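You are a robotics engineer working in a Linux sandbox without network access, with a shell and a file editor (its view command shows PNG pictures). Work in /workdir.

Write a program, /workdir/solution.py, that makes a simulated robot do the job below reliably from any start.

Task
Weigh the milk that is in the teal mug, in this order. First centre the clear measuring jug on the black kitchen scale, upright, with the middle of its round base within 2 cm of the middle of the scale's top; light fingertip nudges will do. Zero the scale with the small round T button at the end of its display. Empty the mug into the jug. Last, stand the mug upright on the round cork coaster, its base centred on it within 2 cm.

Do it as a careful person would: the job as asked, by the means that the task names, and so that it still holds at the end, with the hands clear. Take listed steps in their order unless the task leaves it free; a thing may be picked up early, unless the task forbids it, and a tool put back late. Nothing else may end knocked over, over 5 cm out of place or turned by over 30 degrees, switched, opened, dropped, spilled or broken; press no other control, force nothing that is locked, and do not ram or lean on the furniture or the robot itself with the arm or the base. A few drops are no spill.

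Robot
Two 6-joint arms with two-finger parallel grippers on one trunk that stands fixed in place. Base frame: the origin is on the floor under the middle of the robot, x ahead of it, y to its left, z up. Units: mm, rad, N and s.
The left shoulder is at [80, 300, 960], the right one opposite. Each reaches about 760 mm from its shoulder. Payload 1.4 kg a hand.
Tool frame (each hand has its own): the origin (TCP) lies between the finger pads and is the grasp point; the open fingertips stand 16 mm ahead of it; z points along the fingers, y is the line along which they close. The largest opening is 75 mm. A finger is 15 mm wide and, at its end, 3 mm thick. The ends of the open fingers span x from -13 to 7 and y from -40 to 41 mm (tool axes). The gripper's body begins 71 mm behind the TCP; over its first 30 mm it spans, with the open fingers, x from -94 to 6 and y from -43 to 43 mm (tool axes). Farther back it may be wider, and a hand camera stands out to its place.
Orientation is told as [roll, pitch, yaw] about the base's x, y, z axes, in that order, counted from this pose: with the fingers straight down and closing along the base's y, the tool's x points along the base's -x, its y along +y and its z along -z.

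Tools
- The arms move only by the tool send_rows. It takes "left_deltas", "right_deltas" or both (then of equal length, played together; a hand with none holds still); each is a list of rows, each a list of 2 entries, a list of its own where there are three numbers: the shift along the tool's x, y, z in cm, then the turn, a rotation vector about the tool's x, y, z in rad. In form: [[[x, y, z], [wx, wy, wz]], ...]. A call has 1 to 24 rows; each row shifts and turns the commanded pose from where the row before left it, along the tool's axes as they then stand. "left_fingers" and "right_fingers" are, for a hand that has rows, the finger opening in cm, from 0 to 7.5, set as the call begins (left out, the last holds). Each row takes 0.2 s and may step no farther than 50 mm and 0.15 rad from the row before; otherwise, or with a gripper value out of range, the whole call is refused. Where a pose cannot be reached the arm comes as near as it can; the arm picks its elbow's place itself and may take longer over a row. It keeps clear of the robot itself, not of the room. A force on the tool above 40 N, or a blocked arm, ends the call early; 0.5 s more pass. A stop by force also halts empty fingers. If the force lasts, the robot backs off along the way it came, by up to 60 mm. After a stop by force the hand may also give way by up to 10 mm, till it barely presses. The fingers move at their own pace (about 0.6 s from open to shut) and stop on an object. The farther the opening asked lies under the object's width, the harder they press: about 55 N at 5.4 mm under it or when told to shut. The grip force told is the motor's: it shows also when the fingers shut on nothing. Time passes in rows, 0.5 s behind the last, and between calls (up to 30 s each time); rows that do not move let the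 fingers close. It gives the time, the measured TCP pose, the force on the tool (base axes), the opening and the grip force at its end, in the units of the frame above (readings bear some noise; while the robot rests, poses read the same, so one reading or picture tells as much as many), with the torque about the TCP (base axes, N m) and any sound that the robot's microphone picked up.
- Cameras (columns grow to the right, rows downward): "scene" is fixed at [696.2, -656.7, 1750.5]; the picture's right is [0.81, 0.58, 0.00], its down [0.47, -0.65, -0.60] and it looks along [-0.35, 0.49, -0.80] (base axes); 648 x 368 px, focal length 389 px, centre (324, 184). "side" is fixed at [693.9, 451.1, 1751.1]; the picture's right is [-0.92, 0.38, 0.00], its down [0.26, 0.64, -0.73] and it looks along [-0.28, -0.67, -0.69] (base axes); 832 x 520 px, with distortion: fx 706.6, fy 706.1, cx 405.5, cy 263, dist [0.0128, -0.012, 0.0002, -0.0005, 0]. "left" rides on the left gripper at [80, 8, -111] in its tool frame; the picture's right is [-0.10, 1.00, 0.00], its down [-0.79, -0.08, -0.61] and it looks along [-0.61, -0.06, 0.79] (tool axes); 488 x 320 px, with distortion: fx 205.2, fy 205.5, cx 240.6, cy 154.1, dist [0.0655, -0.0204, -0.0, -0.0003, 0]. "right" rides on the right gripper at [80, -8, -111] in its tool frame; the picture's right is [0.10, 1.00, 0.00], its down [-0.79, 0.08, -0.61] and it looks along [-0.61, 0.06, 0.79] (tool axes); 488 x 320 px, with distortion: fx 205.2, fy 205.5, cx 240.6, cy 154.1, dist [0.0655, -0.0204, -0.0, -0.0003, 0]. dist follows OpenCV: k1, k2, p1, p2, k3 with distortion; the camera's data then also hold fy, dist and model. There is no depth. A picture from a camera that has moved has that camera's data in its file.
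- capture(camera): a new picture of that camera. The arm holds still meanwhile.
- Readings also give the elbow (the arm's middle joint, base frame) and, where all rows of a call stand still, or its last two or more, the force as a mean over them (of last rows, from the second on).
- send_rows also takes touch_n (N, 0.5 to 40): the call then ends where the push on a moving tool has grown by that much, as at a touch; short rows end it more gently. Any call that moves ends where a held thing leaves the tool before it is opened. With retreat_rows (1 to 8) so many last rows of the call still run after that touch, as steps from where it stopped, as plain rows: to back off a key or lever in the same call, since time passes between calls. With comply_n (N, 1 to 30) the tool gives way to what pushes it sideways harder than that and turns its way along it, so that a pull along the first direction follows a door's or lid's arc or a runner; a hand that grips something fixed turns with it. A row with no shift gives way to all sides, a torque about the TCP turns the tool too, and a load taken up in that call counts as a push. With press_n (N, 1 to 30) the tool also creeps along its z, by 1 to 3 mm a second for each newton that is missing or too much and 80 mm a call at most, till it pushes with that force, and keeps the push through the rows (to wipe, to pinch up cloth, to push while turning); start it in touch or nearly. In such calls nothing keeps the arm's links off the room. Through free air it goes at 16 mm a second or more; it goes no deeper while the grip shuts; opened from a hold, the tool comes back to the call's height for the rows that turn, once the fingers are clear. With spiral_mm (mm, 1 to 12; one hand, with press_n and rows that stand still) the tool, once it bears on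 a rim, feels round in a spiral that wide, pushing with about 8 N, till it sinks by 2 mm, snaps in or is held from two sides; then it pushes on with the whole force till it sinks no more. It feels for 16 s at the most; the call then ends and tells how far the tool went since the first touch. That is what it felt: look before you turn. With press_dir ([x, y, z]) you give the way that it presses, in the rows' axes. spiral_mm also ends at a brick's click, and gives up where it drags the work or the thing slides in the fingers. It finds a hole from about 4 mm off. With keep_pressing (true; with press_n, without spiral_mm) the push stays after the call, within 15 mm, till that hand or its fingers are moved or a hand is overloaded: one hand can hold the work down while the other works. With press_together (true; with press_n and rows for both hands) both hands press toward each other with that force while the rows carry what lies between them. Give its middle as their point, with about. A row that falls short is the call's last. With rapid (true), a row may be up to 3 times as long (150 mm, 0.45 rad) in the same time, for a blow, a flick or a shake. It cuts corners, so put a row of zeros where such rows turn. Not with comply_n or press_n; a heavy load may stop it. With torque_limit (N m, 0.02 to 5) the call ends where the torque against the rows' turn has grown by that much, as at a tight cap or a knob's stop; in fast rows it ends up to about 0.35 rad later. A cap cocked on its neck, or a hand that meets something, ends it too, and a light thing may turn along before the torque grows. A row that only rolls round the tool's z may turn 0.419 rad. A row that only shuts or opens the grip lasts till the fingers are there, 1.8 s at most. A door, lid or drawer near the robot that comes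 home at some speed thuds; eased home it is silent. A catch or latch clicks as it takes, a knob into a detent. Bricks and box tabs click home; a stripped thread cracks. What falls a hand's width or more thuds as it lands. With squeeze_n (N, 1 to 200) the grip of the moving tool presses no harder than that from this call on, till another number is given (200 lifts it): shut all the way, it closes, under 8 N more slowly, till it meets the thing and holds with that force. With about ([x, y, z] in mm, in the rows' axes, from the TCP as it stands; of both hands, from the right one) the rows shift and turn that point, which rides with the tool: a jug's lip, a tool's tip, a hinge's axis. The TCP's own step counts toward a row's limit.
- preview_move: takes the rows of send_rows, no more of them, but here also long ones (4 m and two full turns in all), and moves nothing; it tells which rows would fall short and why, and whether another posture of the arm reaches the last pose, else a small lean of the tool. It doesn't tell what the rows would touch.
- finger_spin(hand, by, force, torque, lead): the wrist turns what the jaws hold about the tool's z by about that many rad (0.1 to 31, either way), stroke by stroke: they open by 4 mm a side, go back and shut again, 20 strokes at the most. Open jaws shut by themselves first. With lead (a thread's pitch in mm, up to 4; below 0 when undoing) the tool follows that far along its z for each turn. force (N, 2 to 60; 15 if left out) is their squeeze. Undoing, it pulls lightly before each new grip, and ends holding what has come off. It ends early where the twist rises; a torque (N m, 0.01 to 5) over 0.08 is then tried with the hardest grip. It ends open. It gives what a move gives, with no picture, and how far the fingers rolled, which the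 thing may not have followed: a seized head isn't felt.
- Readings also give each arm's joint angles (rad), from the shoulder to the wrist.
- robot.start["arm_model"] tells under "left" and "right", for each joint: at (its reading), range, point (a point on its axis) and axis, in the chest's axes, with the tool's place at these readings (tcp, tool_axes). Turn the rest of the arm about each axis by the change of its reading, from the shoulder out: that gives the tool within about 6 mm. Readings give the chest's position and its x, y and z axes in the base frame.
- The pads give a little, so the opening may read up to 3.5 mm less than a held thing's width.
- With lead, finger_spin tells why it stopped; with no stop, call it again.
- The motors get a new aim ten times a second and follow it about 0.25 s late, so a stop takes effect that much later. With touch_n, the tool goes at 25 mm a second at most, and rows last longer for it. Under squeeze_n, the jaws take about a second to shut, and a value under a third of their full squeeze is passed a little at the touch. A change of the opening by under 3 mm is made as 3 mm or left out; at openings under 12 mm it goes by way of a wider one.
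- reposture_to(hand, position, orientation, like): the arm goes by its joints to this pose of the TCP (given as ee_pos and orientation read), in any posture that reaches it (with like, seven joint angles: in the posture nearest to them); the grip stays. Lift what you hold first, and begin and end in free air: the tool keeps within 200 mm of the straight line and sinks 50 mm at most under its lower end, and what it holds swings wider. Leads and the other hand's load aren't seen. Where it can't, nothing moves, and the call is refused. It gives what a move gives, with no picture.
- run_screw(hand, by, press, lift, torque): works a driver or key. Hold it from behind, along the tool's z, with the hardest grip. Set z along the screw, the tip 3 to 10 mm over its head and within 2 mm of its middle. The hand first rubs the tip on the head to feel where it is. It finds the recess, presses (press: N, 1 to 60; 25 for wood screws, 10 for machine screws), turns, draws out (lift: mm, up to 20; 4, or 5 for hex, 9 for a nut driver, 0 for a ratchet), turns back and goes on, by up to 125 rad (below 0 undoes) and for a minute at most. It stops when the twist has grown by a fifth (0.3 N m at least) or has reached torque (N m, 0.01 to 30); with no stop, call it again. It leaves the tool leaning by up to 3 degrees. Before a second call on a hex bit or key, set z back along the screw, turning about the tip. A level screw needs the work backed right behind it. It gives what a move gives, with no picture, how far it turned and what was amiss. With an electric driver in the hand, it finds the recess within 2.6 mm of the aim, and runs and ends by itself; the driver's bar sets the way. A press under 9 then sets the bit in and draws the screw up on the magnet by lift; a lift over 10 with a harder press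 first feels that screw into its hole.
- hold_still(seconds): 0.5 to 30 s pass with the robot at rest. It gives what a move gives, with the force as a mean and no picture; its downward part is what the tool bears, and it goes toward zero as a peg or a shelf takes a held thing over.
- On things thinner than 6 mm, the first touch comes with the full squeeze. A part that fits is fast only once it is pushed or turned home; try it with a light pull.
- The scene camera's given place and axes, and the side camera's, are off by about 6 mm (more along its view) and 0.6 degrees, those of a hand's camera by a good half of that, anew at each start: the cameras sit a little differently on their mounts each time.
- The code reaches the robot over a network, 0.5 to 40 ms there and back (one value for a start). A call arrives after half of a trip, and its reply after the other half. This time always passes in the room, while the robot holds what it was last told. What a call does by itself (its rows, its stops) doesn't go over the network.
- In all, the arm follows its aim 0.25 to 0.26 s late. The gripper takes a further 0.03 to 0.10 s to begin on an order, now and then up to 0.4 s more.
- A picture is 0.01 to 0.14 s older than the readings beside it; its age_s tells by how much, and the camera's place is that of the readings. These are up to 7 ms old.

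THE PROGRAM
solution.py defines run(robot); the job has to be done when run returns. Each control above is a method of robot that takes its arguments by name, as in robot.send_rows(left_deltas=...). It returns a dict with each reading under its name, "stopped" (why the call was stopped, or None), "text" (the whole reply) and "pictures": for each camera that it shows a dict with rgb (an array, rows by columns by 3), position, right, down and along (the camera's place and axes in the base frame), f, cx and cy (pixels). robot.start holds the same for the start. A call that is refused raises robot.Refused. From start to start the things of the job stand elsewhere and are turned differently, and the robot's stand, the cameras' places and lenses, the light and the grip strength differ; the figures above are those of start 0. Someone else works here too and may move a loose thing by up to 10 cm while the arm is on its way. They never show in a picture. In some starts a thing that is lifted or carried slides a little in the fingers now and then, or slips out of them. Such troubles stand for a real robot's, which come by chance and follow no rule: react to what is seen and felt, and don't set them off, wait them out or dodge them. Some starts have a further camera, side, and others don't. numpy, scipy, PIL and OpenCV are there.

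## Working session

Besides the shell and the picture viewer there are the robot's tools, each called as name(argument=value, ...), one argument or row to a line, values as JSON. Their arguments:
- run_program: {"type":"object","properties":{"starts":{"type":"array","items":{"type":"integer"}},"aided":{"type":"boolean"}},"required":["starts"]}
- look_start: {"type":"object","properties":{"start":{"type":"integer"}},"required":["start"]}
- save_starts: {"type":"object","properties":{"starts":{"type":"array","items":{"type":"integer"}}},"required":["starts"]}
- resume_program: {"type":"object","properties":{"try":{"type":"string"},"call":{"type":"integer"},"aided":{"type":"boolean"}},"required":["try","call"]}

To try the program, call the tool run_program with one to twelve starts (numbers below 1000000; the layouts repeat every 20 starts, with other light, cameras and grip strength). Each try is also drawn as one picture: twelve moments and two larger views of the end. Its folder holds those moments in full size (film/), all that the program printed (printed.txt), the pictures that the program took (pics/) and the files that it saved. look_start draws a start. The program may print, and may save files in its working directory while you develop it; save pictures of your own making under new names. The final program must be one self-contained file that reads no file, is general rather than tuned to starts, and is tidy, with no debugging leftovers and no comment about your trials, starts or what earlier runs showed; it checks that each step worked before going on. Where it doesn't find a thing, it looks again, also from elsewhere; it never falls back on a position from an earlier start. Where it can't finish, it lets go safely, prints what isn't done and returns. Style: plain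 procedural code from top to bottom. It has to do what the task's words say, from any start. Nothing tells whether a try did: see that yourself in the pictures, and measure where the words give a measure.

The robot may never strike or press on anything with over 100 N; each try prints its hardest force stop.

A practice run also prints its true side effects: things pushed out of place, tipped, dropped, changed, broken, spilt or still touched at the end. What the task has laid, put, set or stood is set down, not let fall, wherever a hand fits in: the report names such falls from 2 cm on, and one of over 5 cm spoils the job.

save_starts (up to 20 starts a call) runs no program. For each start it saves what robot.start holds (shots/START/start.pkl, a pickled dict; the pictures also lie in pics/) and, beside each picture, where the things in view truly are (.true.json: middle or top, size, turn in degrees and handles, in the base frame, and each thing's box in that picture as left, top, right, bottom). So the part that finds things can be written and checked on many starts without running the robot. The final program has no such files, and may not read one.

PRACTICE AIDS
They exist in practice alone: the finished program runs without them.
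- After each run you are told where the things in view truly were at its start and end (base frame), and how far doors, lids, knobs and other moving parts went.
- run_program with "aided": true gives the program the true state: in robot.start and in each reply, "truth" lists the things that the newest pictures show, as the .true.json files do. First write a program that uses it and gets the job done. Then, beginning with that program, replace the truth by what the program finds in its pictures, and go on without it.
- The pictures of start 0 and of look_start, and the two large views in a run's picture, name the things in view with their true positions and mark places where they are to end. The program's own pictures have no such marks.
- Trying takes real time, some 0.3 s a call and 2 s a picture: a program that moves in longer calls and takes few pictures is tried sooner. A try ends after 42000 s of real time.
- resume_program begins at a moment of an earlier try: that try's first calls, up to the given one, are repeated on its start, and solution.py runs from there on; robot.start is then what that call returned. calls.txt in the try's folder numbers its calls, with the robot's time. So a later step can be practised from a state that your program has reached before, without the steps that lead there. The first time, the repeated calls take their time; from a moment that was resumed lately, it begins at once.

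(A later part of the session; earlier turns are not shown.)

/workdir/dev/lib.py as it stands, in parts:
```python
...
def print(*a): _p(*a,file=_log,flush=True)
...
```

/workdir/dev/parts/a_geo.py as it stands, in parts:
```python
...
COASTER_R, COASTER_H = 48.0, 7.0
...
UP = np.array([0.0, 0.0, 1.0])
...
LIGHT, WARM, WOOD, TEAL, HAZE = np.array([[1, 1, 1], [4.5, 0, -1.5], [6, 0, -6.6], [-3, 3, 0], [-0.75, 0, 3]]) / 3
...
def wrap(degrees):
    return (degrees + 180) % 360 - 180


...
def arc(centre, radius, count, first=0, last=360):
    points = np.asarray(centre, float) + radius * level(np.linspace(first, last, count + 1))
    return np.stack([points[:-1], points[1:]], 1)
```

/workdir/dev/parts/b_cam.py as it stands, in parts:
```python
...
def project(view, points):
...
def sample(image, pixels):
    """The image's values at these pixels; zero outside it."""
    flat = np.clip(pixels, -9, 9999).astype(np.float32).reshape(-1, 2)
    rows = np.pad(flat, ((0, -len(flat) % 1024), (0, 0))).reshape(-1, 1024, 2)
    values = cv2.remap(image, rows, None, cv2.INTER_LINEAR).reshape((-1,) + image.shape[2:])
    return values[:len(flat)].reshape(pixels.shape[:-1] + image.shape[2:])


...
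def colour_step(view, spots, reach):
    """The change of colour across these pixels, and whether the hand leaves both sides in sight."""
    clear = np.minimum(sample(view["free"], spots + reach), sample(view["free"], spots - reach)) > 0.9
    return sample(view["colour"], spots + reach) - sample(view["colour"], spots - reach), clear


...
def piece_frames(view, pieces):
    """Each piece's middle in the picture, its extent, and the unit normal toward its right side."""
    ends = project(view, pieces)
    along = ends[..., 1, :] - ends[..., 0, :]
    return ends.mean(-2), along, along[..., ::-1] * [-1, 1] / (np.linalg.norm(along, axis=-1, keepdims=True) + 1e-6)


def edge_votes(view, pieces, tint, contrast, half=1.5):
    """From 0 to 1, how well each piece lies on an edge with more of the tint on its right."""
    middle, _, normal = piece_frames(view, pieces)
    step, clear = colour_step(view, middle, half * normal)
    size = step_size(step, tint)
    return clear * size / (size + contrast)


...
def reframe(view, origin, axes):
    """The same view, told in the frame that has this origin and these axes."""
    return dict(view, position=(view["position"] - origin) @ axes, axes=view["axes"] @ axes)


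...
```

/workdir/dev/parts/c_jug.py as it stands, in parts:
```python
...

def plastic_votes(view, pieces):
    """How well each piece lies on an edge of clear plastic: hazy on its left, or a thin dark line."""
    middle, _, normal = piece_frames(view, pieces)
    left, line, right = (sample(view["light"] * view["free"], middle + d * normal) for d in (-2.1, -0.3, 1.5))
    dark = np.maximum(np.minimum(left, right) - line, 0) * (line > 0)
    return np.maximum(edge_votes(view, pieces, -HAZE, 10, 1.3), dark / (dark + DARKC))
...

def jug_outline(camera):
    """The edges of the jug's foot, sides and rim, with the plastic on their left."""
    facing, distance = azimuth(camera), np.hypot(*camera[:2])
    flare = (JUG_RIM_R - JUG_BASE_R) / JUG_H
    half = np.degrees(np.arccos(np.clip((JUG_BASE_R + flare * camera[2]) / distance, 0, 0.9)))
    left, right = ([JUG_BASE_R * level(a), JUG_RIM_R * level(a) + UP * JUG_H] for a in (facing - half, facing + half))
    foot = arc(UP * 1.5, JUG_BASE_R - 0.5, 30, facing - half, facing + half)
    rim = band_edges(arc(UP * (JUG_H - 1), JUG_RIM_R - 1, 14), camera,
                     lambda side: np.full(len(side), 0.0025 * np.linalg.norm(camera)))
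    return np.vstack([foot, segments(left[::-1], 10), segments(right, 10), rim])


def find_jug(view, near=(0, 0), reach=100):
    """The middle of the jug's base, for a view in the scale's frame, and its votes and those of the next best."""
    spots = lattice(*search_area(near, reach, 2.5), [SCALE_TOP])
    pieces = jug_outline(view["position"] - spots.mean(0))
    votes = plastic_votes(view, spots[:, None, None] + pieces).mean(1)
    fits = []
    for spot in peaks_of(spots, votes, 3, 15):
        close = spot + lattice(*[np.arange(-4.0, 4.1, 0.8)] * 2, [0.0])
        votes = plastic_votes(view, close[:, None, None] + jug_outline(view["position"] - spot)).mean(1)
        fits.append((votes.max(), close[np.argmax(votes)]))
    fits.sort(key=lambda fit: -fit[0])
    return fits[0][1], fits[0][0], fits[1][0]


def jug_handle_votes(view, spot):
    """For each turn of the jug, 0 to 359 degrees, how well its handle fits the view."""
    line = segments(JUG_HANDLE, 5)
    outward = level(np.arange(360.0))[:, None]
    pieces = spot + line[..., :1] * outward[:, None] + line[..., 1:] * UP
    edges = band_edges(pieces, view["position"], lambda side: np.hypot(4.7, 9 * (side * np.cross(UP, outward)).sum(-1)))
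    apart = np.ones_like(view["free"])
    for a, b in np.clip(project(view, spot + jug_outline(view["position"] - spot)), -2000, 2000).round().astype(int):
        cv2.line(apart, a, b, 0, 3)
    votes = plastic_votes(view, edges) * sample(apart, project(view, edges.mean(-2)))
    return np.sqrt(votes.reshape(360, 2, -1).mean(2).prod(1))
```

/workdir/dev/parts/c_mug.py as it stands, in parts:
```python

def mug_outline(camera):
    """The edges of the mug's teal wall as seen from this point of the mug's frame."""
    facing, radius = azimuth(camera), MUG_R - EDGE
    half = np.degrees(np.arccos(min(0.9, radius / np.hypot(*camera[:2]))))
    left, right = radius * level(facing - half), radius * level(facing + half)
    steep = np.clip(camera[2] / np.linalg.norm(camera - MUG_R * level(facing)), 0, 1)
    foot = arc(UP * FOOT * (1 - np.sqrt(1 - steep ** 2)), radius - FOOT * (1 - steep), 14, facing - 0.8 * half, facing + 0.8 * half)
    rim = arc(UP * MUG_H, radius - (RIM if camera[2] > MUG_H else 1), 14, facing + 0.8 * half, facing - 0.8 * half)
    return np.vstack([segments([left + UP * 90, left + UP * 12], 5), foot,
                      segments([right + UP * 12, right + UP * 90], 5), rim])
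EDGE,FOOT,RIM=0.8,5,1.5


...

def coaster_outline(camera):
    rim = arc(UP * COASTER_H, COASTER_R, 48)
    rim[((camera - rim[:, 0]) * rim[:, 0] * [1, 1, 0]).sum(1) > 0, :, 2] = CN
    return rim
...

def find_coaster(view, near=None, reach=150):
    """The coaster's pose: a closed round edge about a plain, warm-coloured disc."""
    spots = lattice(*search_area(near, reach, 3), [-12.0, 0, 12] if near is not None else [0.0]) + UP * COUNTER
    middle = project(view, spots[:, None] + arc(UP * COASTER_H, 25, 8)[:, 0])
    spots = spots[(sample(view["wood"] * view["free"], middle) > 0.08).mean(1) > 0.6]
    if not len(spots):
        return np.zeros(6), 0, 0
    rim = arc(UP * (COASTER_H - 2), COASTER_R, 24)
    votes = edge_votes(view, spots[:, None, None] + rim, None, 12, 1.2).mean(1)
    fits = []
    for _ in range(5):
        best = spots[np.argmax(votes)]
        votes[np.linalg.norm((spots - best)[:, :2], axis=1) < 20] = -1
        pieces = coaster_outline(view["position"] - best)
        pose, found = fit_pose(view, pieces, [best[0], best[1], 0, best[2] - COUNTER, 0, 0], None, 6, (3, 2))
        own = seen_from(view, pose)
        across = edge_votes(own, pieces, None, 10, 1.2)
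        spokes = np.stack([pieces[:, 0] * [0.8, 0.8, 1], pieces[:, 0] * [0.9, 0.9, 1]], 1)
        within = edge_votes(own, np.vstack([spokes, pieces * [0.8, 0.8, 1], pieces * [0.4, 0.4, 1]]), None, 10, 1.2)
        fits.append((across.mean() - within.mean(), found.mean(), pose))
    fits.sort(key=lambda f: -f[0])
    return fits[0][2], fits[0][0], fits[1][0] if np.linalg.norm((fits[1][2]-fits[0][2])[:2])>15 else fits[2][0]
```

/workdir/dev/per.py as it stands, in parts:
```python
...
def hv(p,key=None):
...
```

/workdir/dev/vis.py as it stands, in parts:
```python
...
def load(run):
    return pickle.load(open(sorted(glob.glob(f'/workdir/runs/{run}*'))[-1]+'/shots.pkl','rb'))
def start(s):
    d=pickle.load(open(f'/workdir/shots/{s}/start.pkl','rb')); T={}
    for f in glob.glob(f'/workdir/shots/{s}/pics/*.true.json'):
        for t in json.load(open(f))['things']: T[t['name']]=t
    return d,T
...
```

```bash
cd /workdir/dev; cat parts/d_move.py; cat per.py; cat t34.py; cat m2.py; cat show.py
```

```text
# ---------------------------------------------------------------- the arms
# A hand's pose is (place, axes): the TCP and the tool's axes as columns, in the base frame.

def act(control, **arguments):
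    reply = getattr(state["robot"], control)(**arguments)
    state["reading"].update(reply)
    dev_reply(control, arguments, reply)  #DEV
    return reply


def tool(hand):
    reading = state["reading"]
    axes = Rotation.from_euler("xyz", reading[hand + "_orientation"]).as_matrix() @ FINGERS_DOWN
    return np.array(reading[hand + "_ee_pos"], float), axes


def gap_of(hand):
    return state["reading"][hand + "_finger_gap"]


def arm_model(start, hand):
    """The six joints that move, with the tool's pose at their readings."""
    model, joints = start["arm_model"][hand], [0, 1, 3, 4, 5, 6]
    chest = np.array(start["chest position"])
    axis = np.array(model["axis"], float)[joints]
    return {"at": np.array(model["at"])[joints], "range": np.array(model["range"])[joints].T,
            "point": np.array(model["point"])[joints] + chest, "axis": axis / np.linalg.norm(axis, axis=1)[:, None],
            "tcp": np.array(model["tcp"]) + chest, "axes": rotation(rotation_vector(np.array(model["tool_axes"]).T))}


def joint_room(hand, poses):
    """The least room (rad) that the joints have to their limits along these poses; below 0 if one is out of reach."""
    model, angles, room = state["arm"][hand], np.array([0, 0.5, 1.4, 0.3, 1.57, 0]), 9.0
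    low, high = model["range"]
    for place, axes in poses:
        for _ in range(40):
            turn, shift, points, directions = np.eye(3), np.zeros(3), [], []
            for point, axis, own in zip(model["point"], model["axis"], rotation(model["axis"] * (angles - model["at"])[:, None])):
                points.append(turn @ point + shift)
                directions.append(turn @ axis)
                turn, shift = turn @ own, points[-1] - turn @ own @ point
            tcp = turn @ model["tcp"] + shift
            error = np.r_[place - tcp, 200 * rotation_vector(axes @ (turn @ model["axes"]).T)]
            if np.linalg.norm(error) < 0.5:
                break
            slope = np.vstack([np.cross(directions, tcp - points).T, 200 * np.transpose(directions)])
            change = np.linalg.solve(slope.T @ slope + 25 * np.eye(6), slope.T @ error)
            angles = np.clip(angles + change * min(1, 0.4 / np.abs(change).max()), low, high)
        else:
            return -1.0
        room = min(room, (angles - low).min(), (high - angles).min(), angles[2] - 0.25)
    return room


def shifted(pose, shift):
    return pose[0] + shift, pose[1]


def between(start, way, step, turn):
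    """Poses from the start through the way, at most step mm and turn rad apart."""
    (place, axes), poses = start, []
    for goal, goal_axes in way:
        twist = rotation_vector(axes.T @ goal_axes)
        count = int(max(np.linalg.norm(goal - place) / step, np.linalg.norm(twist) / turn)) + 1
        poses += [(place + (goal - place) * s, axes @ rotation(twist * s)) for s in np.arange(1, count + 1) / count]
        place, axes = goal, goal_axes
    return poses


def move(hand, way, step=35, turn=0.13, fingers=None):
    """Commands these poses in turn; returns what was heard meanwhile."""
    poses = [state["command"][hand]] + between(state["command"][hand], way, step, turn)
    rows = [[((b - a) @ axes / 10).tolist(), rotation_vector(axes.T @ next_axes).tolist()]
            for (a, axes), (b, next_axes) in zip(poses, poses[1:])]
    options, heard = {} if fingers is None else {hand + "_fingers": fingers / 10}, ""
    for first in range(0, len(rows), 24):
        reply = act("send_rows", **{hand + "_deltas": rows[first:first + 24]}, **options)
        dev_move(hand, way)  #DEV
        heard += str(reply.get("heard", ""))
        state["command"][hand] = poses[min(first + 24, len(rows))]
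        if reply["stopped"] or any("out of reach" in key for key in reply):
            state["command"][hand] = tool(hand)
        if reply["stopped"]:
            raise Stopped(f"the {hand} arm was stopped: {reply['stopped']}")
    return heard


def go(hand, way, within=3.0, **options):
    """Moves along the way, then makes up for what the soft joints leave to go; a load's sag is kept in mind."""
    goal, goal_axes = way[-1]
    lead, twist = state["sag"] if hand == state["hand"] and state["held"] else (np.zeros(3), np.zeros(3))
    for _ in range(4):
        move(hand, [(place + lead, rotation(twist) @ axes) for place, axes in way], **options)
        place, axes = tool(hand)
        miss, skew = goal - place, rotation_vector(goal_axes @ axes.T)
        log("      miss", miss, np.degrees(skew), "lead", lead, np.degrees(twist)) if state["held"] else 0  #DEV
        if max(np.linalg.norm(miss), 120 * np.linalg.norm(skew)) < within:
            break
        limit = 45 if state["held"] else 15
        lead, twist, way = np.clip(lead + miss, -limit, limit), np.clip(twist + skew, -limit / 250, limit / 250), way[-1:]
    if hand == state["hand"]:
        state["sag"] = lead, twist


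def grip(hand, opening, squeeze=200):
    """Sets the fingers and waits for them; returns the opening that they came to."""
    act("send_rows", **{hand + "_deltas": [[[0, 0, 0], [0, 0, 0]]] * 2, hand + "_fingers": opening / 10}, squeeze_n=squeeze)
    dev_move(hand, [tool(hand)])  #DEV
    return gap_of(hand)


def fingertip_pose(thing, point, az, pitch, roll=0):
    """The hand's pose with the fingertips at this point, counted from a thing's origin along the level axes."""
    axes = thing["tilt"] @ aim(az, pitch, roll)
    return thing["origin"] + thing["tilt"] @ point - axes @ TIP, axes


def hand_points(gap):
    """Points on the fingers, the gripper's body, the camera and the wrist, in the tool frame."""
    finger = np.vstack([np.linspace(TIP, root, 7) for root in ([7, 0, -70], [7, 23, -70], [-94, 0, -70])]) + [0, gap / 2, 0]
    return np.vstack([finger, finger * [1, -1, 1],
                      lattice(np.linspace(-94, 8, 5), np.linspace(-52, 52, 5), [-101, -71]),
                      lattice([62, 98], [-24, 0, 24], [-129, -93]),
                      lattice([-85, -44, -5], [-38, 0, 38], [-260, -200, -140])])


def mug_points():
    """Points on the mug and its handle, in its own frame."""
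    wall = np.vstack([arc(UP * z, MUG_R, 14)[:, 0] for z in np.linspace(0, MUG_H, 5)])
    return np.vstack([wall, MUG_HANDLE[:, :1] * [1.07, 0, 0] + MUG_HANDLE[:, 1:] * UP])


def clearance(poses, gap, ignore=()):
    """The least distance between the hand, with what it holds, and the counter and the things known to be on it."""
    own = hand_points(gap)
    if state["held"]:
        own = np.vstack([own, mug_points() @ state["held"][1].T + state["held"][0]])
    points = np.vstack([own @ axes.T + place for place, axes in poses])
    things, distances = state["things"], [] if "counter" in ignore else [points[:, 2] - COUNTER]
    posts = [(things[name]["origin"], radius, height) for name, radius, height in
             (("jug", JUG_RIM_R + 3, JUG_H), ("mug", MUG_R + 3, MUG_H), ("other hand", 95, 400))
             if name in things and name not in ignore]
    posts += [(things[name]["origin"] + reach * level(things[name]["yaw"] + side), 14, height) for name, side, reach, height in
              (("jug", 0, JUG_BAR - 8, JUG_H - 7), ("jug", 180, JUG_RIM_R - 2, JUG_H), ("mug", 0, 63, MUG_H - 10))
              if name in things and name not in ignore and things[name]["yaw"] is not None]
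    beyond = [(np.linalg.norm((points - origin)[:, :2], axis=1) - radius, points[:, 2] - origin[2] - height)
              for origin, radius, height in posts]
    if "scale" in things and "scale" not in ignore:
        local = (points - things["scale"]["origin"]) @ about_z(things["scale"]["yaw"])
        beyond.append(((np.abs(local[:, :2]) - SCALE_HALF).max(1), local[:, 2] - SCALE_TOP))
    distances += [np.where((aside > 0) & (above > 0), np.hypot(aside, above), np.maximum(aside, above)) for aside, above in beyond]
    return np.min(distances)


def possible(hand, poses, gap, margin=12, ignore=()):
    return clearance(poses, gap, ignore) > margin and joint_room(hand, poses) > 0.04


def travel(hand, goal, gap=None, within=8.0, step=35):
    """Takes the hand to a pose through free air: straight if that is clear, else drawn back and over the things."""
    start, width = tool(hand), max(gap or 0, gap_of(hand))
    ignore = () if hand == state["hand"] else ("other hand",)
    margin = min(25, clearance([start], width, ignore) - 2, clearance([goal], width, ignore) - 2)
    shoulder = state["arm"][hand]["point"][0]
    for back, up in ((0, 0), (0, 40), (60, 20), (60, 70), (130, 40), (130, 110)):
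        way = [shifted(pose, up * UP - back * level(azimuth(pose[0] - shoulder))) for pose in (start, goal) if back or up] + [goal]
        if clearance(between(start, way, 15, 0.1), width, ignore) > margin and joint_room(hand, between(start, way, 90, 0.5)) > 0:
            log("   travel", back, up)  #DEV
            return go(hand, way, within, step=step, fingers=gap)
    raise Failed(f"there is no free way for the {hand} hand")


def look(camera):
    """A new view from this camera. A hand's camera is placed by where it sees the open fingers."""
    view = make_view(act("capture", camera=camera)["pictures"][camera])
    if camera not in HANDS:
        return dict(view, pivot=view["position"], slack=(1, 0.02))
    place, axes = tool(camera)
    own = reframe(view, place, axes)
    if gap_of(camera) > 70:
        state["mount"][camera] = max(state["mount"][camera], mount_error(own, gap_of(camera)), key=lambda fit: fit[1])
    shift = state["mount"][camera][0]
    free = gripper_mask(dict(own, position=own["position"] + shift), gap_of(camera))
    return dict(view, position=view["position"] + axes @ shift, free=free, pivot=place, slack=(7, 3.5))
import glob
for _f in sorted(glob.glob('/workdir/dev/parts/[a-e]_*.py')): exec(compile(open(_f).read(),_f,'exec'))
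import pickle
from vis import save, start, rpy2R
np.set_printoptions(precision=1,suppress=True,linewidth=190)
def shots(run): return pickle.load(open(f'/workdir/runs/{run}/shots.pkl','rb'))
def draw(im,view,pieces,col=(0,255,0),k=1,ok=None):
    e=project(view,pieces)
    for i,(a,b) in enumerate(e):
        m=((a+b)/2+.5)*k-.5
        if abs(m).max()<5000: cv2.circle(im,tuple(int(v*8) for v in m),8,col if ok is None or ok[i] else (255,0,255),-1,cv2.LINE_AA,3)
def big(p,k=2,g=0.75): return cv2.resize((255*(p['rgb']/255.)**g).astype(np.uint8),None,fx=k,fy=k,interpolation=cv2.INTER_CUBIC)
def toolpose(p):
    h=p['cam']; return np.array(p['read'][h+'_ee_pos'],float),rpy2R(p['read'][h+'_orientation']),p['read'][h+'_finger_gap']
_cal={}
def hv(p,key=None):
    "calibrated view of a recorded picture"
    v=make_view(p)
    if p.get('cam') in('left','right'):
        P,R,g=toolpose(p); t=reframe(v,P,R); k=(key,p['cam'])
        if k not in _cal or key is None: _cal[k]=mount_error(t,g)[0]
        t['position']=t['position']+_cal[k]; t['free']=gripper_mask(t,g)
        v.update(position=v['position']+R@_cal[k],free=t['free'],pivot=P,slack=(7,3.5))
    else: v.update(pivot=v['position'],slack=(1,0.02))
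    return v
def rv(p):
    "view of a shot recorded by devlog"
    v=make_view(p)
    if p['cam'] not in HANDS: return dict(v,pivot=v['position'],slack=(1,.02))
    P,R,g=toolpose(p); t=reframe(v,P,R); sh=p['mount'][p['cam']][0]
    if p['mount'][p['cam']][1]==0 and g>70: sh=mount_error(t,g)[0]
    return dict(v,position=v['position']+R@sh,free=gripper_mask(dict(t,position=t['position']+sh),g),pivot=P,slack=SLACK)
SLACK=(7,3.5)
def tcp_err(p,v,x):
    c=p['truth']['kitchen scale']['centre']; P=toolpose(p)[0]; O,A=frame_of(v,x); return ((P-O)@A+[c[0],c[1],920]-P).round()
from per import *
def log(*a): pass
d,T=start(0); state.update(arm={h:arm_model(d,h) for h in HANDS},hand='right',held=None,things={})
I=np.eye(3)
def pour_poses(jug, held, facing, lip, tilts=(25,40,55,70,85,100,110)):
    poses=[]
    for tilt in tilts:
        t=np.radians(tilt); axes=rotation(np.cross(UP,level(facing))*t)@about_z(facing-lip)
        over=jug+UP*(JUG_H+20+np.clip(42/np.tan(t),0,MUG_H*max(0,np.cos(t))))-25*level(facing)
        ta=axes@held[1].T; poses.append((over-axes@(MUG_R*level(lip)+UP*MUG_H)-ta@held[0],ta))
    return poses
import time
for pitch,tz in ((34,36),(30,42),(27,46)):
  G=fingertip_pose(dict(origin=np.zeros(3),tilt=I),np.array([46,0,tz]),180,pitch); held=(-G[0]@G[1],G[1].T); state['held']=held
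  for sc in ([650,0],[600,-50],[550,-100],[500,-50],[500,0],[500,-150]):
    jug=np.r_[sc,938.]; state['things']=dict(jug=dict(origin=jug,yaw=85)); res=[]; t=time.time()
    for phi in (45,60,75,90,105,120,-60,-75,-90,-105,-120):
        for az in range(-20,81,10):
            P=pour_poses(jug,held,az+phi,180+phi); c=clearance(P,10)
            if c>8: res.append((round(joint_room('right',P),2),az,phi,int(c)))
    res.sort(reverse=True); f=lambda r:' '.join(f'{a:.2f}/az{b}/p{c}/c{d}' for a,b,c,d in r)
    print(pitch,sc,f([r for r in res if r[2]>0][:3]),'|',f([r for r in res if r[2]<0][:2]),round(time.time()-t,1))
def begin(robot):
    state.update(robot=robot, reading=dict(robot.start), mount={h: (np.zeros(3), 0) for h in HANDS}, arm={h: arm_model(robot.start, h) for h in HANDS})
    for t in robot.start.get('truth') or []: _dev['truth'][t['name']]=t
def tip_at(p,az,pitch,roll=0):
    R=aim(az,pitch,roll); return np.asarray(p,float)-R@TIP,R
def first(h,c):
    for ps in c:
        if joint_room(h,ps)>.06: return ps
    log('none feasible'); return ps
def run(robot):
    begin(robot)
    for h in HANDS:
        p,R=tool(h)
        if p[2]<1000: go(h,[(np.array([min(p[0],310),p[1],1030]),R)],within=20)
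    sc=true('kitchen scale')[0]; j=true('measuring jug')[0]

    h='left'; tag('L1')
    O=first(h,[[tip_at(sc+[-165,110,120],-30,b)] for b in (65,60,55,50,45,40)])[0]
    go(h,[O],within=10); v=look(h); x,q=find_scale(v,sc); log(x,q)
    jj,a,b=find_jug(seen_from(v,x)); log('jug',jj,a,b); jj=np.array([38,-45,18.])
    h='right'; tag('R2')
    O=first(h,[[tip_at(sc+[-150,-115,125],35,b)] for b in (65,60,55,50,45,40)])[0]
    go(h,[O],within=10); v=look(h); x,q=find_scale(v,sc); so,sa=frame_of(v,x); log(x,q,find_jug(seen_from(v,x)))
    def at(p,az,b,roll=0):
        R=sa@aim(az,b,roll); return so+sa@p-R@TIP,R
    az=45
    for b in (45,40,35,30,25,22,19):
        G=at(jj+57.5*level(az+90)+UP*(145-20)+level(az)*10/np.tan(np.radians(b)),az,b,-4)
        if joint_room(h,[shifted(G,UP*42),G])>.06: break
    log('pitch',b)
    tag('pre'); go(h,[shifted(G,-90*level(az)+UP*45),shifted(G,UP*42)],fingers=52,within=3); look(h); look('left')
    tag('in'); go(h,[G],step=15,within=3); look('left'); grip(h,0,25); look(h); look('left'); look('side'); log(true('measuring jug'))
    p0=tool(h); d=sa@np.array([-38,45,0.]); tag('shift'); go(h,[shifted(p0,d*.1+UP*5),shifted(p0,d+UP*3)],step=8,within=3); look('left'); log(true('measuring jug')); grip(h,45); look('left'); log(true('measuring jug'))
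    tag('out'); go(h,[shifted(tool(h),UP*50)],step=20,within=10); go(h,[shifted(tool(h),-110*level(az)),O],within=10,fingers=75)
    v=look('left'); x,q=find_scale(v,sc); log(x,q,find_jug(seen_from(v,x)),true('measuring jug')[0]-sc)
    v=look(h); x,q=find_scale(v,sc); so,sa=frame_of(v,x); log(x,q,find_jug(seen_from(v,x)))
    B=at(BUTTON,25,44); tag('hover')
    go(h,[shifted(B,UP*45)],fingers=0,within=5); v=look(h); x,q=find_scale(v,sc); so,sa=frame_of(v,x); log(x,q); B2=at(BUTTON,25,44); log('B diff',B2[0]-B[0]); B=B2
    go(h,[shifted(B,UP*8)],step=15); look(h); tag('press')
    for f in (3,6,10):
        r=act('send_rows',right_deltas=[[[0,0,0],[0,0,0]]]*10,press_n=f,press_dir=(-UP@tool(h)[1]).tolist()); dev_move(h,[B]); log(r['text'][:600]); look(h); look('left'); log(_dev['truth'].get('kitchen scale tare button')['now'])
    go(h,[shifted(B,UP*45)],within=10); look(h); go(h,[O],fingers=75,within=10); look(h); look('left')
import pickle,sys,cv2,numpy as np,glob
run=sorted(glob.glob(f'/workdir/runs/{sys.argv[1]}*'))[-1]
sh=pickle.load(open(run+'/shots.pkl','rb'))
sel=sys.argv[2]; W=int(sys.argv[3]) if len(sys.argv)>3 else 640; nc=int(sys.argv[4]) if len(sys.argv)>4 else 3
idx=[i for i,p in enumerate(sh) if sel=='all' or p['cam']==sel or p['tag']==sel] if not sel[0].isdigit() else list(map(int,sel.split(',')))
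ims=[]
for i in idx:
    p=sh[i]; im=p['rgb'][:,:,::-1]
    if p['cam'] in('left','right'): im=im[::-1,::-1]
    im=cv2.resize(im,(W,int(W*im.shape[0]/im.shape[1])),interpolation=cv2.INTER_CUBIC)
    c=np.zeros((int(W*.66),W,3),np.uint8); c[:im.shape[0]]=im
    cv2.putText(c,f"{i} {p['cam']} {p['tag']}",(5,20),0,0.6,(0,255,0),2); ims.append(c)
while len(ims)%nc: ims.append(ims[0]*0)
cv2.imwrite('/tmp/a.png',np.vstack([np.hstack(ims[i:i+nc]) for i in range(0,len(ims),nc)]))
print(run,len(sh))
```

```bash
cd /workdir; ls runs shots/0 shots/0/pics; cat shots/0/pics/000_scene.true.json | head -80; cat dev/vis.py; cat dev/t30.py; cat dev/t17.py; cat dev/t13.py
```

```text
runs:
003_start0
004_start14
005_start14
006_start0
006_start1
006_start10
006_start11
006_start15
006_start19
006_start2
006_start3
006_start5
006_start6
006_start7
006_start8
007_start6
008_start6

shots/0:
pics
start.pkl

shots/0/pics:
000_left.json
000_left.png
000_left.true.json
000_right.json
000_right.png
000_right.true.json
000_scene.json
000_scene.png
000_scene.true.json
000_side.json
000_side.png
000_side.true.json
{"time_s": 0.0, "things": [{"name": "measuring jug", "centre": [538.0, -80.0, 1010.0], "size": [173.0, 120.0, 145.0], "yaw": 90.0, "tilt": 0, "foot_top_z": [938.0, 1083.0], "handles": [[538.0, 0.0, 1018.0]], "box": [386, 138, 445, 216]}, {"name": "kitchen scale", "centre": [500.0, -50.0, 929.0], "size": [170.0, 220.0, 18.0], "yaw": -90.0, "tilt": 0, "foot_top_z": [920.0, 938.0], "box": [351, 144, 453, 223]}, {"name": "kitchen scale tare button", "centre": [414.0, -105.0, 939.0], "handles": [[414.0, -105.0, 941.0]], "moves": "slides", "axis": [0.0, 0.0, -1.0], "now": -0.0, "shut_open": [0.0, 2.0], "box": [359, 175, 366, 181]}, {"name": "mug", "centre": [671.0, -333.0, 968.0], "size": [117.0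, 78.0, 95.0], "yaw": 90.0, "tilt": 0, "foot_top_z": [920.0, 1015.0], "handles": [[671.0, -282.0, 974.0]], "box": [385, 276, 432, 336]}, {"name": "coaster", "centre": [455.0, -448.0, 923.0], "size": [96.0, 96.0, 7.0], "yaw": -10.0, "tilt": 0, "foot_top_z": [920.0, 927.0], "box": [270, 274, 315, 318]}, {"name": "jerky pouch", "centre": [465.0, -705.0, 1020.0], "size": [80.0, 37.0, 100.0], "yaw": -180.0, "tilt": 0, "foot_top_z": [970.0, 1070.0]}, {"name": "mints pouch", "centre": [450.0, -750.0, 1017.0], "size": [80.0, 32.0, 95.0], "yaw": -180.0, "tilt": 0, "foot_top_z": [970.0, 1065.0]}, {"name": "wooden catch-all bowl", "centre": [465.0, -750.0, 970.0], "size": [232.0, 232.0, 100.0], "yaw": 90.0, "tilt": 0, "foot_top_z": [920.0, 1020.0], "box": [152, 354, 229, 368]}, {"name": "baking cabinet drawer", "centre": [582.0, 385.0, 774.0], "handles": [[358.0, 385.0, 804.0]], "moves": "slides", "axis": [-1.0, 0.0, 0.0], "now": 0.0, "shut_open": [0.0, 385.0]}, {"name": "trail mix pouch", "centre": [485.0, -795.0, 1035.0], "size": [80.0, 37.0, 130.0], "yaw": -180.0, "tilt": 0, "foot_top_z": [970.0, 1100.0]}, {"name": "linen cabinet top drawer", "centre": [582.0, -460.0, 774.0], "handles": [[358.0, -460.0, 804.0]], "moves": "slides", "axis": [-1.0, 0.0, 0.0], "now": 0.0, "shut_open": [0.0, 385.0]}, {"name": "sponge", "centre": [660.0, 60.0, 934.0], "corners": [[618.0, 98.0, 932.0], [643.0, 6.0, 936.0], [702.0, 22.0, 936.0], [677.0, 114.0, 936.0]], "top_z": 948.0, "box": [462, 162, 494, 202]}]}# notes
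import numpy as np, cv2, pickle, glob, json
from kin import *
np.set_printoptions(precision=2,suppress=True,linewidth=170)
def load(run):
    return pickle.load(open(sorted(glob.glob(f'/workdir/runs/{run}*'))[-1]+'/shots.pkl','rb'))
def start(s):
    d=pickle.load(open(f'/workdir/shots/{s}/start.pkl','rb')); T={}
    for f in glob.glob(f'/workdir/shots/{s}/pics/*.true.json'):
        for t in json.load(open(f))['things']: T[t['name']]=t
    return d,T
def axes(p): return np.array([p['right'],p['down'],p['along']],float)
def project(p,X):
    c=(np.asarray(X,float)-p['position'])@axes(p).T
    z=np.maximum(c[...,2],1); x=c[...,0]/z; y=c[...,1]/z
    k=p.get('dist',np.zeros(5)); r=np.minimum(x*x+y*y,3); g=1+k[0]*r+k[1]*r*r+k[4]*r**3
    return np.stack([p['f']*(x*g+2*k[2]*x*y+k[3]*(r+2*x*x))+p['cx'],p.get('fy',p['f'])*(y*g+k[2]*(r+2*y*y)+2*k[3]*x*y)+p['cy']],-1)
def rays(p,uv):
    K=np.array([[p['f'],0,p['cx']],[0,p.get('fy',p['f']),p['cy']],[0,0,1]])
    n=cv2.undistortPoints(np.asarray(uv,float).reshape(-1,1,2),K,np.array(p.get('dist',np.zeros(5)),float)).reshape(-1,2)
    return np.c_[n,np.ones(len(n))]@axes(p)
def plane_view(p,O,A,B,na,nb,mm=1):
    a,b=np.meshgrid(np.arange(na)*mm,np.arange(nb)*mm)
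    uv=project(p,np.asarray(O,float)+a[...,None]*np.asarray(A,float)+b[...,None]*np.asarray(B,float)).astype(np.float32)
    return cv2.remap(p['rgb'],uv[...,0],uv[...,1],cv2.INTER_CUBIC)
def save(ims,nc,path='/tmp/a.png'):
    H=max(i.shape[0] for i in ims);W=max(i.shape[1] for i in ims); o=[]
    for i in ims:
        if i.ndim==2: i=np.dstack([i]*3)
        c=np.zeros((H,W,3),np.uint8); c[:i.shape[0],:i.shape[1]]=np.clip(i,0,255); o.append(c)
    while len(o)%nc: o.append(o[0]*0)
    cv2.imwrite(path,np.vstack([np.hstack(o[i:i+nc]) for i in range(0,len(o),nc)])[:,:,::-1])
def grid(im,step,col=(255,255,0)):
    im=im.copy(); im[::step,::3]=col; im[::3,::step]=col; return im
from per import *
import os
F='/tmp/sv2.pkl'
if not os.path.exists(F):
    D={k:v for k,v in pickle.load(open('/tmp/sv.pkl','rb')).items() if k[1]=='L1'}
    for s in range(40):
        d,T=start(s); c=np.array(T['kitchen scale']['centre'])
        for k in('scene','side'):
            v=hv(d['pictures'][k]); x,_=climb(v,lambda t:scale_votes(v,t),np.r_[c[:2],0,0,0,0],15,2); x,a=fit_scale(v,x)
            if a>.45:
                w=seen_from(v,x); D[s,k]={q:w[q] for q in w if q not in('wood','teal')}
    pickle.dump(D,open(F,'wb'))
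D=pickle.load(open(F,'rb'))
def steps(view,pieces,half=1.3):
    m,_,n=piece_frames(view,pieces); st,cl=colour_step(view,m,half*n); return (st*-HAZE).sum(-1)*cl
def signed(x,c): return x/(abs(x)+c)
def jfind(view,near,reach,f):
    spots = lattice(*search_area(near, reach, 1.25), [SCALE_TOP]); pcs=jug_outline(view["position"]-spots.mean(0))
    v=f(steps(view,spots[:,None,None]+pcs)).mean(1); return spots[v.argmax()],v.max()
def hvotes(view,spot,f,mode):
    line = segments(JUG_HANDLE, 5); outward = level(np.arange(360.0))[:, None]
    pieces = spot + line[..., :1] * outward[:, None] + line[..., 1:] * UP
    edges = band_edges(pieces, view["position"], lambda side: np.hypot(4.7, 9.5 * (side * np.cross(UP, outward)).sum(-1)))
    apart = np.ones_like(view["free"])
    for a, b in np.clip(project(view, spot + jug_outline(view["position"] - spot)), -2000, 2000).round().astype(int): cv2.line(apart, a, b, 0, 2)
    v=(f(steps(view,edges))*sample(apart, project(view, edges.mean(-2)))).reshape(360,2,-1)
    return v.mean(2).min(1) if mode==0 else v.min(1).mean(1)
for name,f in (('pos10',lambda x:signed(np.maximum(x,0),10)),('sg6',lambda x:signed(x,6)),('sg3',lambda x:signed(x,3))):
  J={k:jfind(v,(40,-44),10,f) for k,v in D.items()}
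  for cam in('scene','side','L1'):
    e=np.array([J[k][0][:2]-[38,-45] for k in J if k[1]==cam]); print(name,cam,e.mean(0),e.std(0))
  for mode in(0,1):
    H={k:hvotes(D[k],J[k][0],f,mode) for k in D}; o=[]
    for s in range(40):
        h=sum(H[k] for k in H if k[0]==s and k[1]!='L1'); k=h.argmax(); r=h[abs(wrap(np.arange(360)-k))>15].max(); o.append((abs(wrap(k-90)),h.max()-r))
    o=np.array(o); print(' mode',mode,'single bad',sum(abs(wrap(H[k].argmax()-90))>6 for k in H if k[1]!='L1'),'/',len(H)-12,'pair bad',(o[:,0]>6).sum(),'margins',np.sort(o[o[:,0]<=6,1])[:5]*100,o[o[:,0]>6,1]*100,'L1',[int(H[k].argmax()) for k in H if k[1]=='L1'])
from per import *
def mt(T): return np.array(T['mug']['centre'][:2])-19.5*level(T['mug']['yaw'])[:2]
ims=[]
for s in (0,1,2,3,5,6,7,8,10,11,15,19):
    o=[]
    for p in shots(f'006_start{s}'):
        v=hv(p,s); im=None
        if p['tag'] in('R4','R5'):
            c=mt(p['truth']); x,a,b=find_mug(v,c); e=x.copy(); e[:2]-=c; h=handle_votes(v,x); o.append(f'{e[[0,1,3,4,5]]} {a:.2f} {b:.2f} h{h.argmax()} {h.max():.2f}')
            im=big(p,3); draw(im,v,placed(v,x,mug_outline(seen_from(v,x)['position'])),k=3,col=(255,0,0)); L=segments(MUG_HANDLE,4); draw(im,v,placed(v,x,L[...,:1]*level(h.argmax())+L[...,1:]*UP),k=3,col=(255,255,0)); m=project(v,placed(v,x,UP*45))
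        if p['tag']=='R6':
            c=np.array(p['truth']['coaster']['centre'][:2]); x,a,b=find_coaster(v,c); e=x.copy(); e[:2]-=c; o.append(f'{e[[0,1,3,4,5]]} {a:.2f} {b:.2f}')
            im=big(p,3); draw(im,v,placed(v,x,coaster_outline(seen_from(v,x)['position'])),k=3); m=project(v,placed(v,x,UP*5))
        if im is not None and s in(0,5,6,19): ims.append(cv2.getRectSubPix(im,(480,480),tuple(m*3))[::-1,::-1])
    print(s,*o)
save(ims[0::3]+ims[1::3]+ims[2::3],4)
from per import *
import time,sys
t=time.time()
def rep(v,x,a,c):
    e=x.copy(); e[:2]-=c[:2]; e[2]=wrap(e[2]); bad=abs(e[2])>7 or np.linalg.norm(e[:2])>35
    return f'BAD{e[:3].round()} {a:.2f}|' if bad else f'{a:.2f}|'
for s in range(int(sys.argv[1]),40,2):
    d,T=start(s); o=[]; c=np.array(T['kitchen scale']['centre'])
    for cam in('scene','side'):
        v=hv(d['pictures'][cam]); o.append(rep(v,*find_scale(v),c))
    if s in (0,1,2,3,5,6,7,8,10,11,15,19):
      for p in shots(f'006_start{s}'):
        v=hv(p,s)
        if p['tag'] in('L1','R2'):
            x,a=find_scale(v,c); P=toolpose(p)[0]; O,A=frame_of(v,x); o.append(f'{((P-O)@A+[c[0],c[1],920]-P).round()} '+rep(v,x,a,c))
    print(s,*o)
print(time.time()-t)
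```

View /workdir/start0/pics/000_side.png

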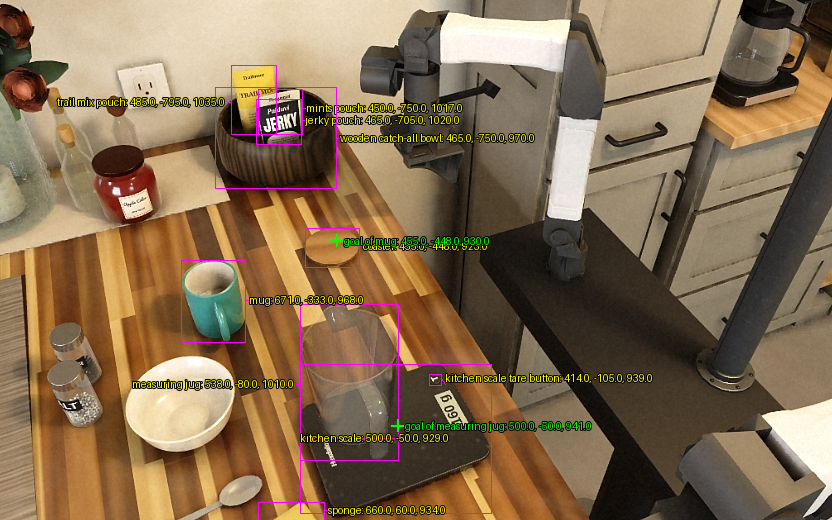

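View /workdir/start0/pics/000_scene.png

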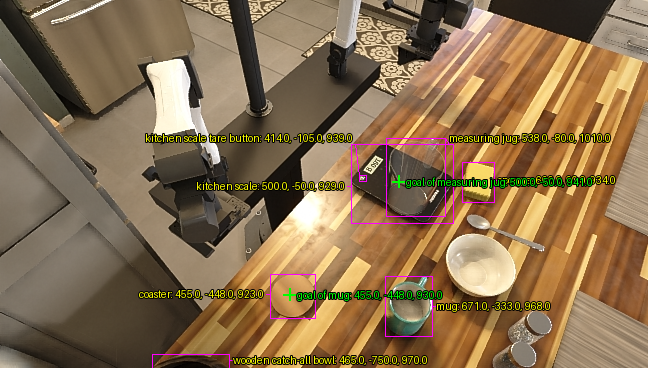

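```bash
cd /workdir/dev; cat > t35.py <<'E'
from per import *
for s in range(20):
    d,T=start(s); f=lambda n:(T[n]['centre'][:2],T[n].get('yaw')) if n in T else None
    print(s,*[f(n) for n in('kitchen scale','mug','coaster','wooden catch-all bowl')],np.round(d['right_ee_pos']),list(d['pictures']))
print({k:(v if k not in('pictures','arm_model','text') else '') for k,v in d.items()})
E
python t35.py; ls /tmp/*.pkl; tail -30 ../runs/008_start6/calls.txt
```

```text
0 ([500.0, -50.0], -90.0) ([671.0, -333.0], 90.0) ([455.0, -448.0], -10.0) ([465.0, -750.0], 90.0) [ 237. -463. 1034.] ['scene', 'right', 'left', 'side']
1 ([500.0, -50.0], -90.0) ([516.0, -273.0], 90.0) ([478.0, -481.0], 88.0) ([465.0, -750.0], 90.0) [ 237. -463. 1035.] ['scene', 'right', 'left', 'side']
2 ([500.0, -50.0], -90.0) ([573.0, -248.0], 90.0) ([478.0, -478.0], -180.0) ([465.0, -750.0], 90.0) [ 238. -464. 1035.] ['scene', 'right', 'left', 'side']
3 ([550.0, -100.0], -90.0) ([533.0, -301.0], 90.0) ([434.0, -539.0], -17.0) None [ 305. -300.  884.] ['scene', 'right', 'left', 'side']
4 ([500.0, -50.0], -90.0) ([635.0, -369.0], 90.0) ([473.0, -458.0], -106.0) ([465.0, -750.0], 90.0) [ 237. -462. 1034.] ['scene', 'right', 'left', 'side']
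5 ([500.0, -150.0], -90.0) ([535.0, -419.0], 90.0) ([379.0, -484.0], -42.0) None [ 237. -463. 1034.] ['scene', 'right', 'left', 'side']
6 ([650.0, 0.0], -90.0) ([630.0, -314.0], 90.0) ([509.0, -360.0], 5.0) None [ 305. -298.  885.] ['scene', 'right', 'left', 'side']
7 ([600.0, -50.0], -90.0) ([554.0, -281.0], 90.0) ([688.0, -449.0], -150.0) None [ 307. -298.  885.] ['scene', 'right', 'left', 'side']
8 ([500.0, 0.0], -90.0) ([598.0, -197.0], 90.0) ([483.0, -403.0], 96.0) ([465.0, -700.0], 90.0) [ 237. -462. 1034.] ['scene', 'right', 'left', 'side']
9 ([500.0, -50.0], -90.0) ([554.0, -266.0], 90.0) ([511.0, -451.0], -76.0) ([465.0, -750.0], 90.0) [ 237. -462. 1034.] ['scene', 'right', 'left', 'side']
10 ([650.0, 0.0], -90.0) ([700.0, -359.0], 90.0) ([523.0, -317.0], 133.0) None [ 397. -297.  885.] ['scene', 'right', 'left', 'side']
11 ([500.0, -50.0], -90.0) ([614.0, -324.0], 90.0) ([509.0, -286.0], 92.0) ([465.0, -750.0], 90.0) [ 237. -463. 1035.] ['scene', 'right', 'left', 'side']
12 ([500.0, -50.0], -90.0) ([536.0, -385.0], 90.0) ([464.0, -541.0], 103.0) ([465.0, -750.0], 90.0) [ 237. -463. 1035.] ['scene', 'right', 'left', 'side']
13 ([500.0, -50.0], -90.0) ([655.0, -327.0], 90.0) ([516.0, -420.0], -158.0) ([465.0, -750.0], 90.0) [ 237. -463. 1034.] ['scene', 'right', 'left', 'side']
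14 ([500.0, -50.0], -90.0) ([603.0, -310.0], 90.0) ([499.0, -453.0], -128.0) ([465.0, -750.0], 90.0) [ 237. -463. 1035.] ['scene', 'right', 'left', 'side']
15 ([500.0, -150.0], -90.0) ([540.0, -464.0], 90.0) ([396.0, -468.0], -121.0) None [ 237. -463. 1034.] ['scene', 'right', 'left', 'side']
16 ([500.0, 0.0], -90.0) ([536.0, -258.0], 90.0) ([538.0, -434.0], -46.0) ([465.0, -700.0], 90.0) [ 237. -463. 1035.] ['scene', 'right', 'left', 'side']
17 ([500.0, -50.0], -90.0) ([598.0, -307.0], 90.0) ([580.0, -496.0], -68.0) ([465.0, -750.0], 90.0) [ 236. -463. 1034.] ['scene', 'right', 'left', 'side']
18 ([550.0, -50.0], -90.0) ([539.0, -274.0], 90.0) ([477.0, -454.0], -67.0) None [ 306. -300.  884.] ['scene', 'right', 'left', 'side']
19 ([500.0, -50.0], -90.0) ([532.0, -267.0], 90.0) ([550.0, -430.0], -93.0) ([465.0, -750.0], 90.0) [ 236. -462. 1034.] ['scene', 'right', 'left', 'side']
{'stopped': None, 'text': '', 'clock': 0.0, 'left_ee_pos': [305.9, 301.1, 1032.5], 'left_orientation': [-0.004, 0.0, 0.0], 'left_contact_force': [-0.7, 0.5, 0.7], 'left_wrist_torque': [0.01, -0.02, 0.02], 'left_finger_gap': 74.9, 'left_grip_force': 0.0, 'left_joint angles': [-0.005, 0.086, 0.0, 1.527, 1.529, 1.567, -0.005], 'left_elbow': [103.0, 299.9, 1223.1], 'right_ee_pos': [236.4, -462.4, 1034.3], 'right_orientation': [-0.005, 0.002, -0.007], 'right_contact_force': [-0.4, 0.1, -0.2], 'right_wrist_torque': [-0.02, 0.0, 0.02], 'right_finger_gap': 74.9, 'right_grip_force': 0.0, 'right_joint angles': [-0.632, 0.024, 0.0, 1.585, 1.531, 1.578, -0.627], 'right_elbow': [80.9, -316.0, 1224.0], 'chest position': [0.0, -0.0, 960.0], 'chest axes': [[1.0, 0.0, 0.0], [0.0, 1.0, 0.0], [0.0, 0.0, 1.0]], 'pictures': '', 'arm_model': ''}
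/tmp/sv.pkl
/tmp/sv2.pkl
30 34.9 s send_rows
31 35.6 s send_rows
32 36.3 s send_rows
33 39.1 s send_rows
34 39.1 s capture
35 41.6 s capture
36 45.3 s send_rows
37 46.0 s send_rows
38 46.0 s capture
39 48.9 s send_rows
40 49.6 s send_rows
41 50.3 s send_rows
42 51.0 s send_rows
43 51.1 s capture
44 53.6 s send_rows
45 53.6 s capture
46 53.7 s capture
47 56.5 s send_rows
48 56.5 s capture
49 56.6 s capture
50 59.4 s send_rows
51 59.4 s capture
52 59.4 s capture
53 60.6 s send_rows
54 61.5 s send_rows
55 62.3 s send_rows
56 62.3 s capture
57 63.6 s send_rows
58 63.6 s capture
59 64.0 s capture
```

```bash
cd /workdir/dev; python - <<'E'
import re
s=open('parts/c_mug.py').read()
s=s.replace("EDGE,FOOT,RIM=0.8,5,1.5\n","").replace("CN=7\n","").replace("MUG_R - EDGE","MUG_R - 0.8").replace("UP * FOOT *","UP * 5 *").replace("radius - FOOT *","radius - 5 *").replace("(RIM if","(1.5 if")
a=s.index("def coaster_outline"); b=s.index("def find_coaster")
s=s[:a]+s[b:]
s=s.replace("        pieces = coaster_outline(view[\"position\"] - best)\n","")
s=s.replace("    fits = []\n","    pieces, fits = arc(UP * COASTER_H, COASTER_R, 48), []\n")
s=s.replace("\ndef mug_outline","\n\ndef mug_outline",1)
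open('parts/c_mug.py','w').write(s)
s=open('parts/c_jug.py').read()
a=s.index("def plastic_votes"); b=s.index("def jug_outline")
s=s[:a]+s[b:]
s=s.replace("plastic_votes(view, spots[:, None, None] + pieces)","edge_votes(view, spots[:, None, None] + pieces, -HAZE, 10, 1.3)")
s=s.replace("""plastic_votes(view, close[:, None, None] + jug_outline(view["position"] - spot))""","""edge_votes(view, close[:, None, None] + jug_outline(view["position"] - spot), -HAZE, 10, 1.3)""")
a=s.index("    for a, b in np.clip(project(view, spot + jug_outline")
s=s[:a]+'''    for a, b in np.clip(project(view, spot + jug_outline(view["position"] - spot)), -2000, 2000).round().astype(int):
        cv2.line(apart, a, b, 0, 2)
    middle, _, normal = piece_frames(view, edges)
    step, clear = colour_step(view, middle, -1.3 * normal)
    haze = step @ HAZE * clear * sample(apart, middle)
    return (haze / (np.abs(haze) + 4)).reshape(360, 2, -1).min(1).mean(1)
'''
s=s.replace("9 * (side","9.5 * (side")
open('parts/c_jug.py','w').write(s)
E
cat > t36.py <<'E'
from per import *
rng=np.random.default_rng(0)
L={k[0]:v for k,v in pickle.load(open('/tmp/sv.pkl','rb')).items() if k[1]=='L1'}
for s,v in L.items():
    j,a,b=find_jug(v); print(s,j[:2]-[38,-45],'%.2f %.2f'%(a,b),jug_handle_votes(v,j).argmax(),end=' | ')
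print()
for s in range(40):
    d,T=start(s); c=np.r_[T['kitchen scale']['centre'][:2],920]+rng.normal(size=3)*[6,6,3]; H=[];o=[]
    for k in('scene','side'):
        v=reframe(hv(d['pictures'][k]),c,np.eye(3)); j,a,b=find_jug(v,(38,-45),25); h=jug_handle_votes(v,j); H.append(h); o.append('%.2f/%.2f %d %.2f'%(a,b,h.argmax(),h.max()))
    if abs(wrap(sum(H).argmax()-90))>8 or abs(wrap(H[0].argmax()-90))>8: print(s,o,sum(H).argmax(), (sum(H)+jug_handle_votes(L[s],find_jug(L[s])[0])).argmax() if s in L else '')
E
OMP_NUM_THREADS=1 python t36.py
```

```text
0 [ 2.  -0.9] 0.31 0.20 109 | 1 [ 1.2 -0.9] 0.31 0.20 102 | 2 [-1.3 -5.7] 0.29 0.19 105 | 3 [2. 0.] 0.33 0.22 110 | 5 [-1.3 -5.8] 0.32 0.29 104 | 6 [ 3.5 -1. ] 0.33 0.27 20 | 7 [2. 0.] 0.32 0.22 102 | 8 [1.2 0. ] 0.28 0.19 110 | 10 [-1.3 -5.8] 0.31 0.23 105 | 11 [ 1.1 -0.8] 0.31 0.20 109 | 15 [-0.5 -5.8] 0.31 0.25 103 | 19 [-0.5 -5.8] 0.34 0.27 107 | 
1 ['0.49/0.36 270 0.27', '0.45/0.32 89 0.73'] 89 89
3 ['0.44/0.40 270 0.14', '0.46/0.25 90 0.70'] 90 90
5 ['0.40/0.33 189 0.30', '0.44/0.27 91 0.73'] 89 90
11 ['0.45/0.38 194 -0.03', '0.41/0.27 90 0.64'] 90 90
13 ['0.45/0.29 327 0.20', '0.34/0.30 92 0.63'] 92 
14 ['0.43/0.35 332 0.23', '0.42/0.29 90 0.64'] 89 
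15 ['0.43/0.39 271 0.11', '0.52/0.43 208 0.17'] 289 159
17 ['0.42/0.36 142 0.07', '0.43/0.30 88 0.73'] 89 
21 ['0.49/0.45 212 0.13', '0.48/0.32 90 0.34'] 213 
22 ['0.44/0.35 18 0.53', '0.42/0.30 91 0.74'] 91 
26 ['0.44/0.35 269 0.09', '0.40/0.34 160 0.03'] 161 
28 ['0.43/0.31 39 0.08', '0.42/0.27 91 0.74'] 90 
29 ['0.48/0.29 140 0.07', '0.44/0.29 90 0.70'] 89 
30 ['0.34/0.31 294 0.07', '0.39/0.24 91 0.73'] 92 
31 ['0.46/0.45 329 0.21', '0.40/0.27 90 0.48'] 90 
32 ['0.46/0.32 141 0.10', '0.45/0.27 90 0.60'] 90 
```

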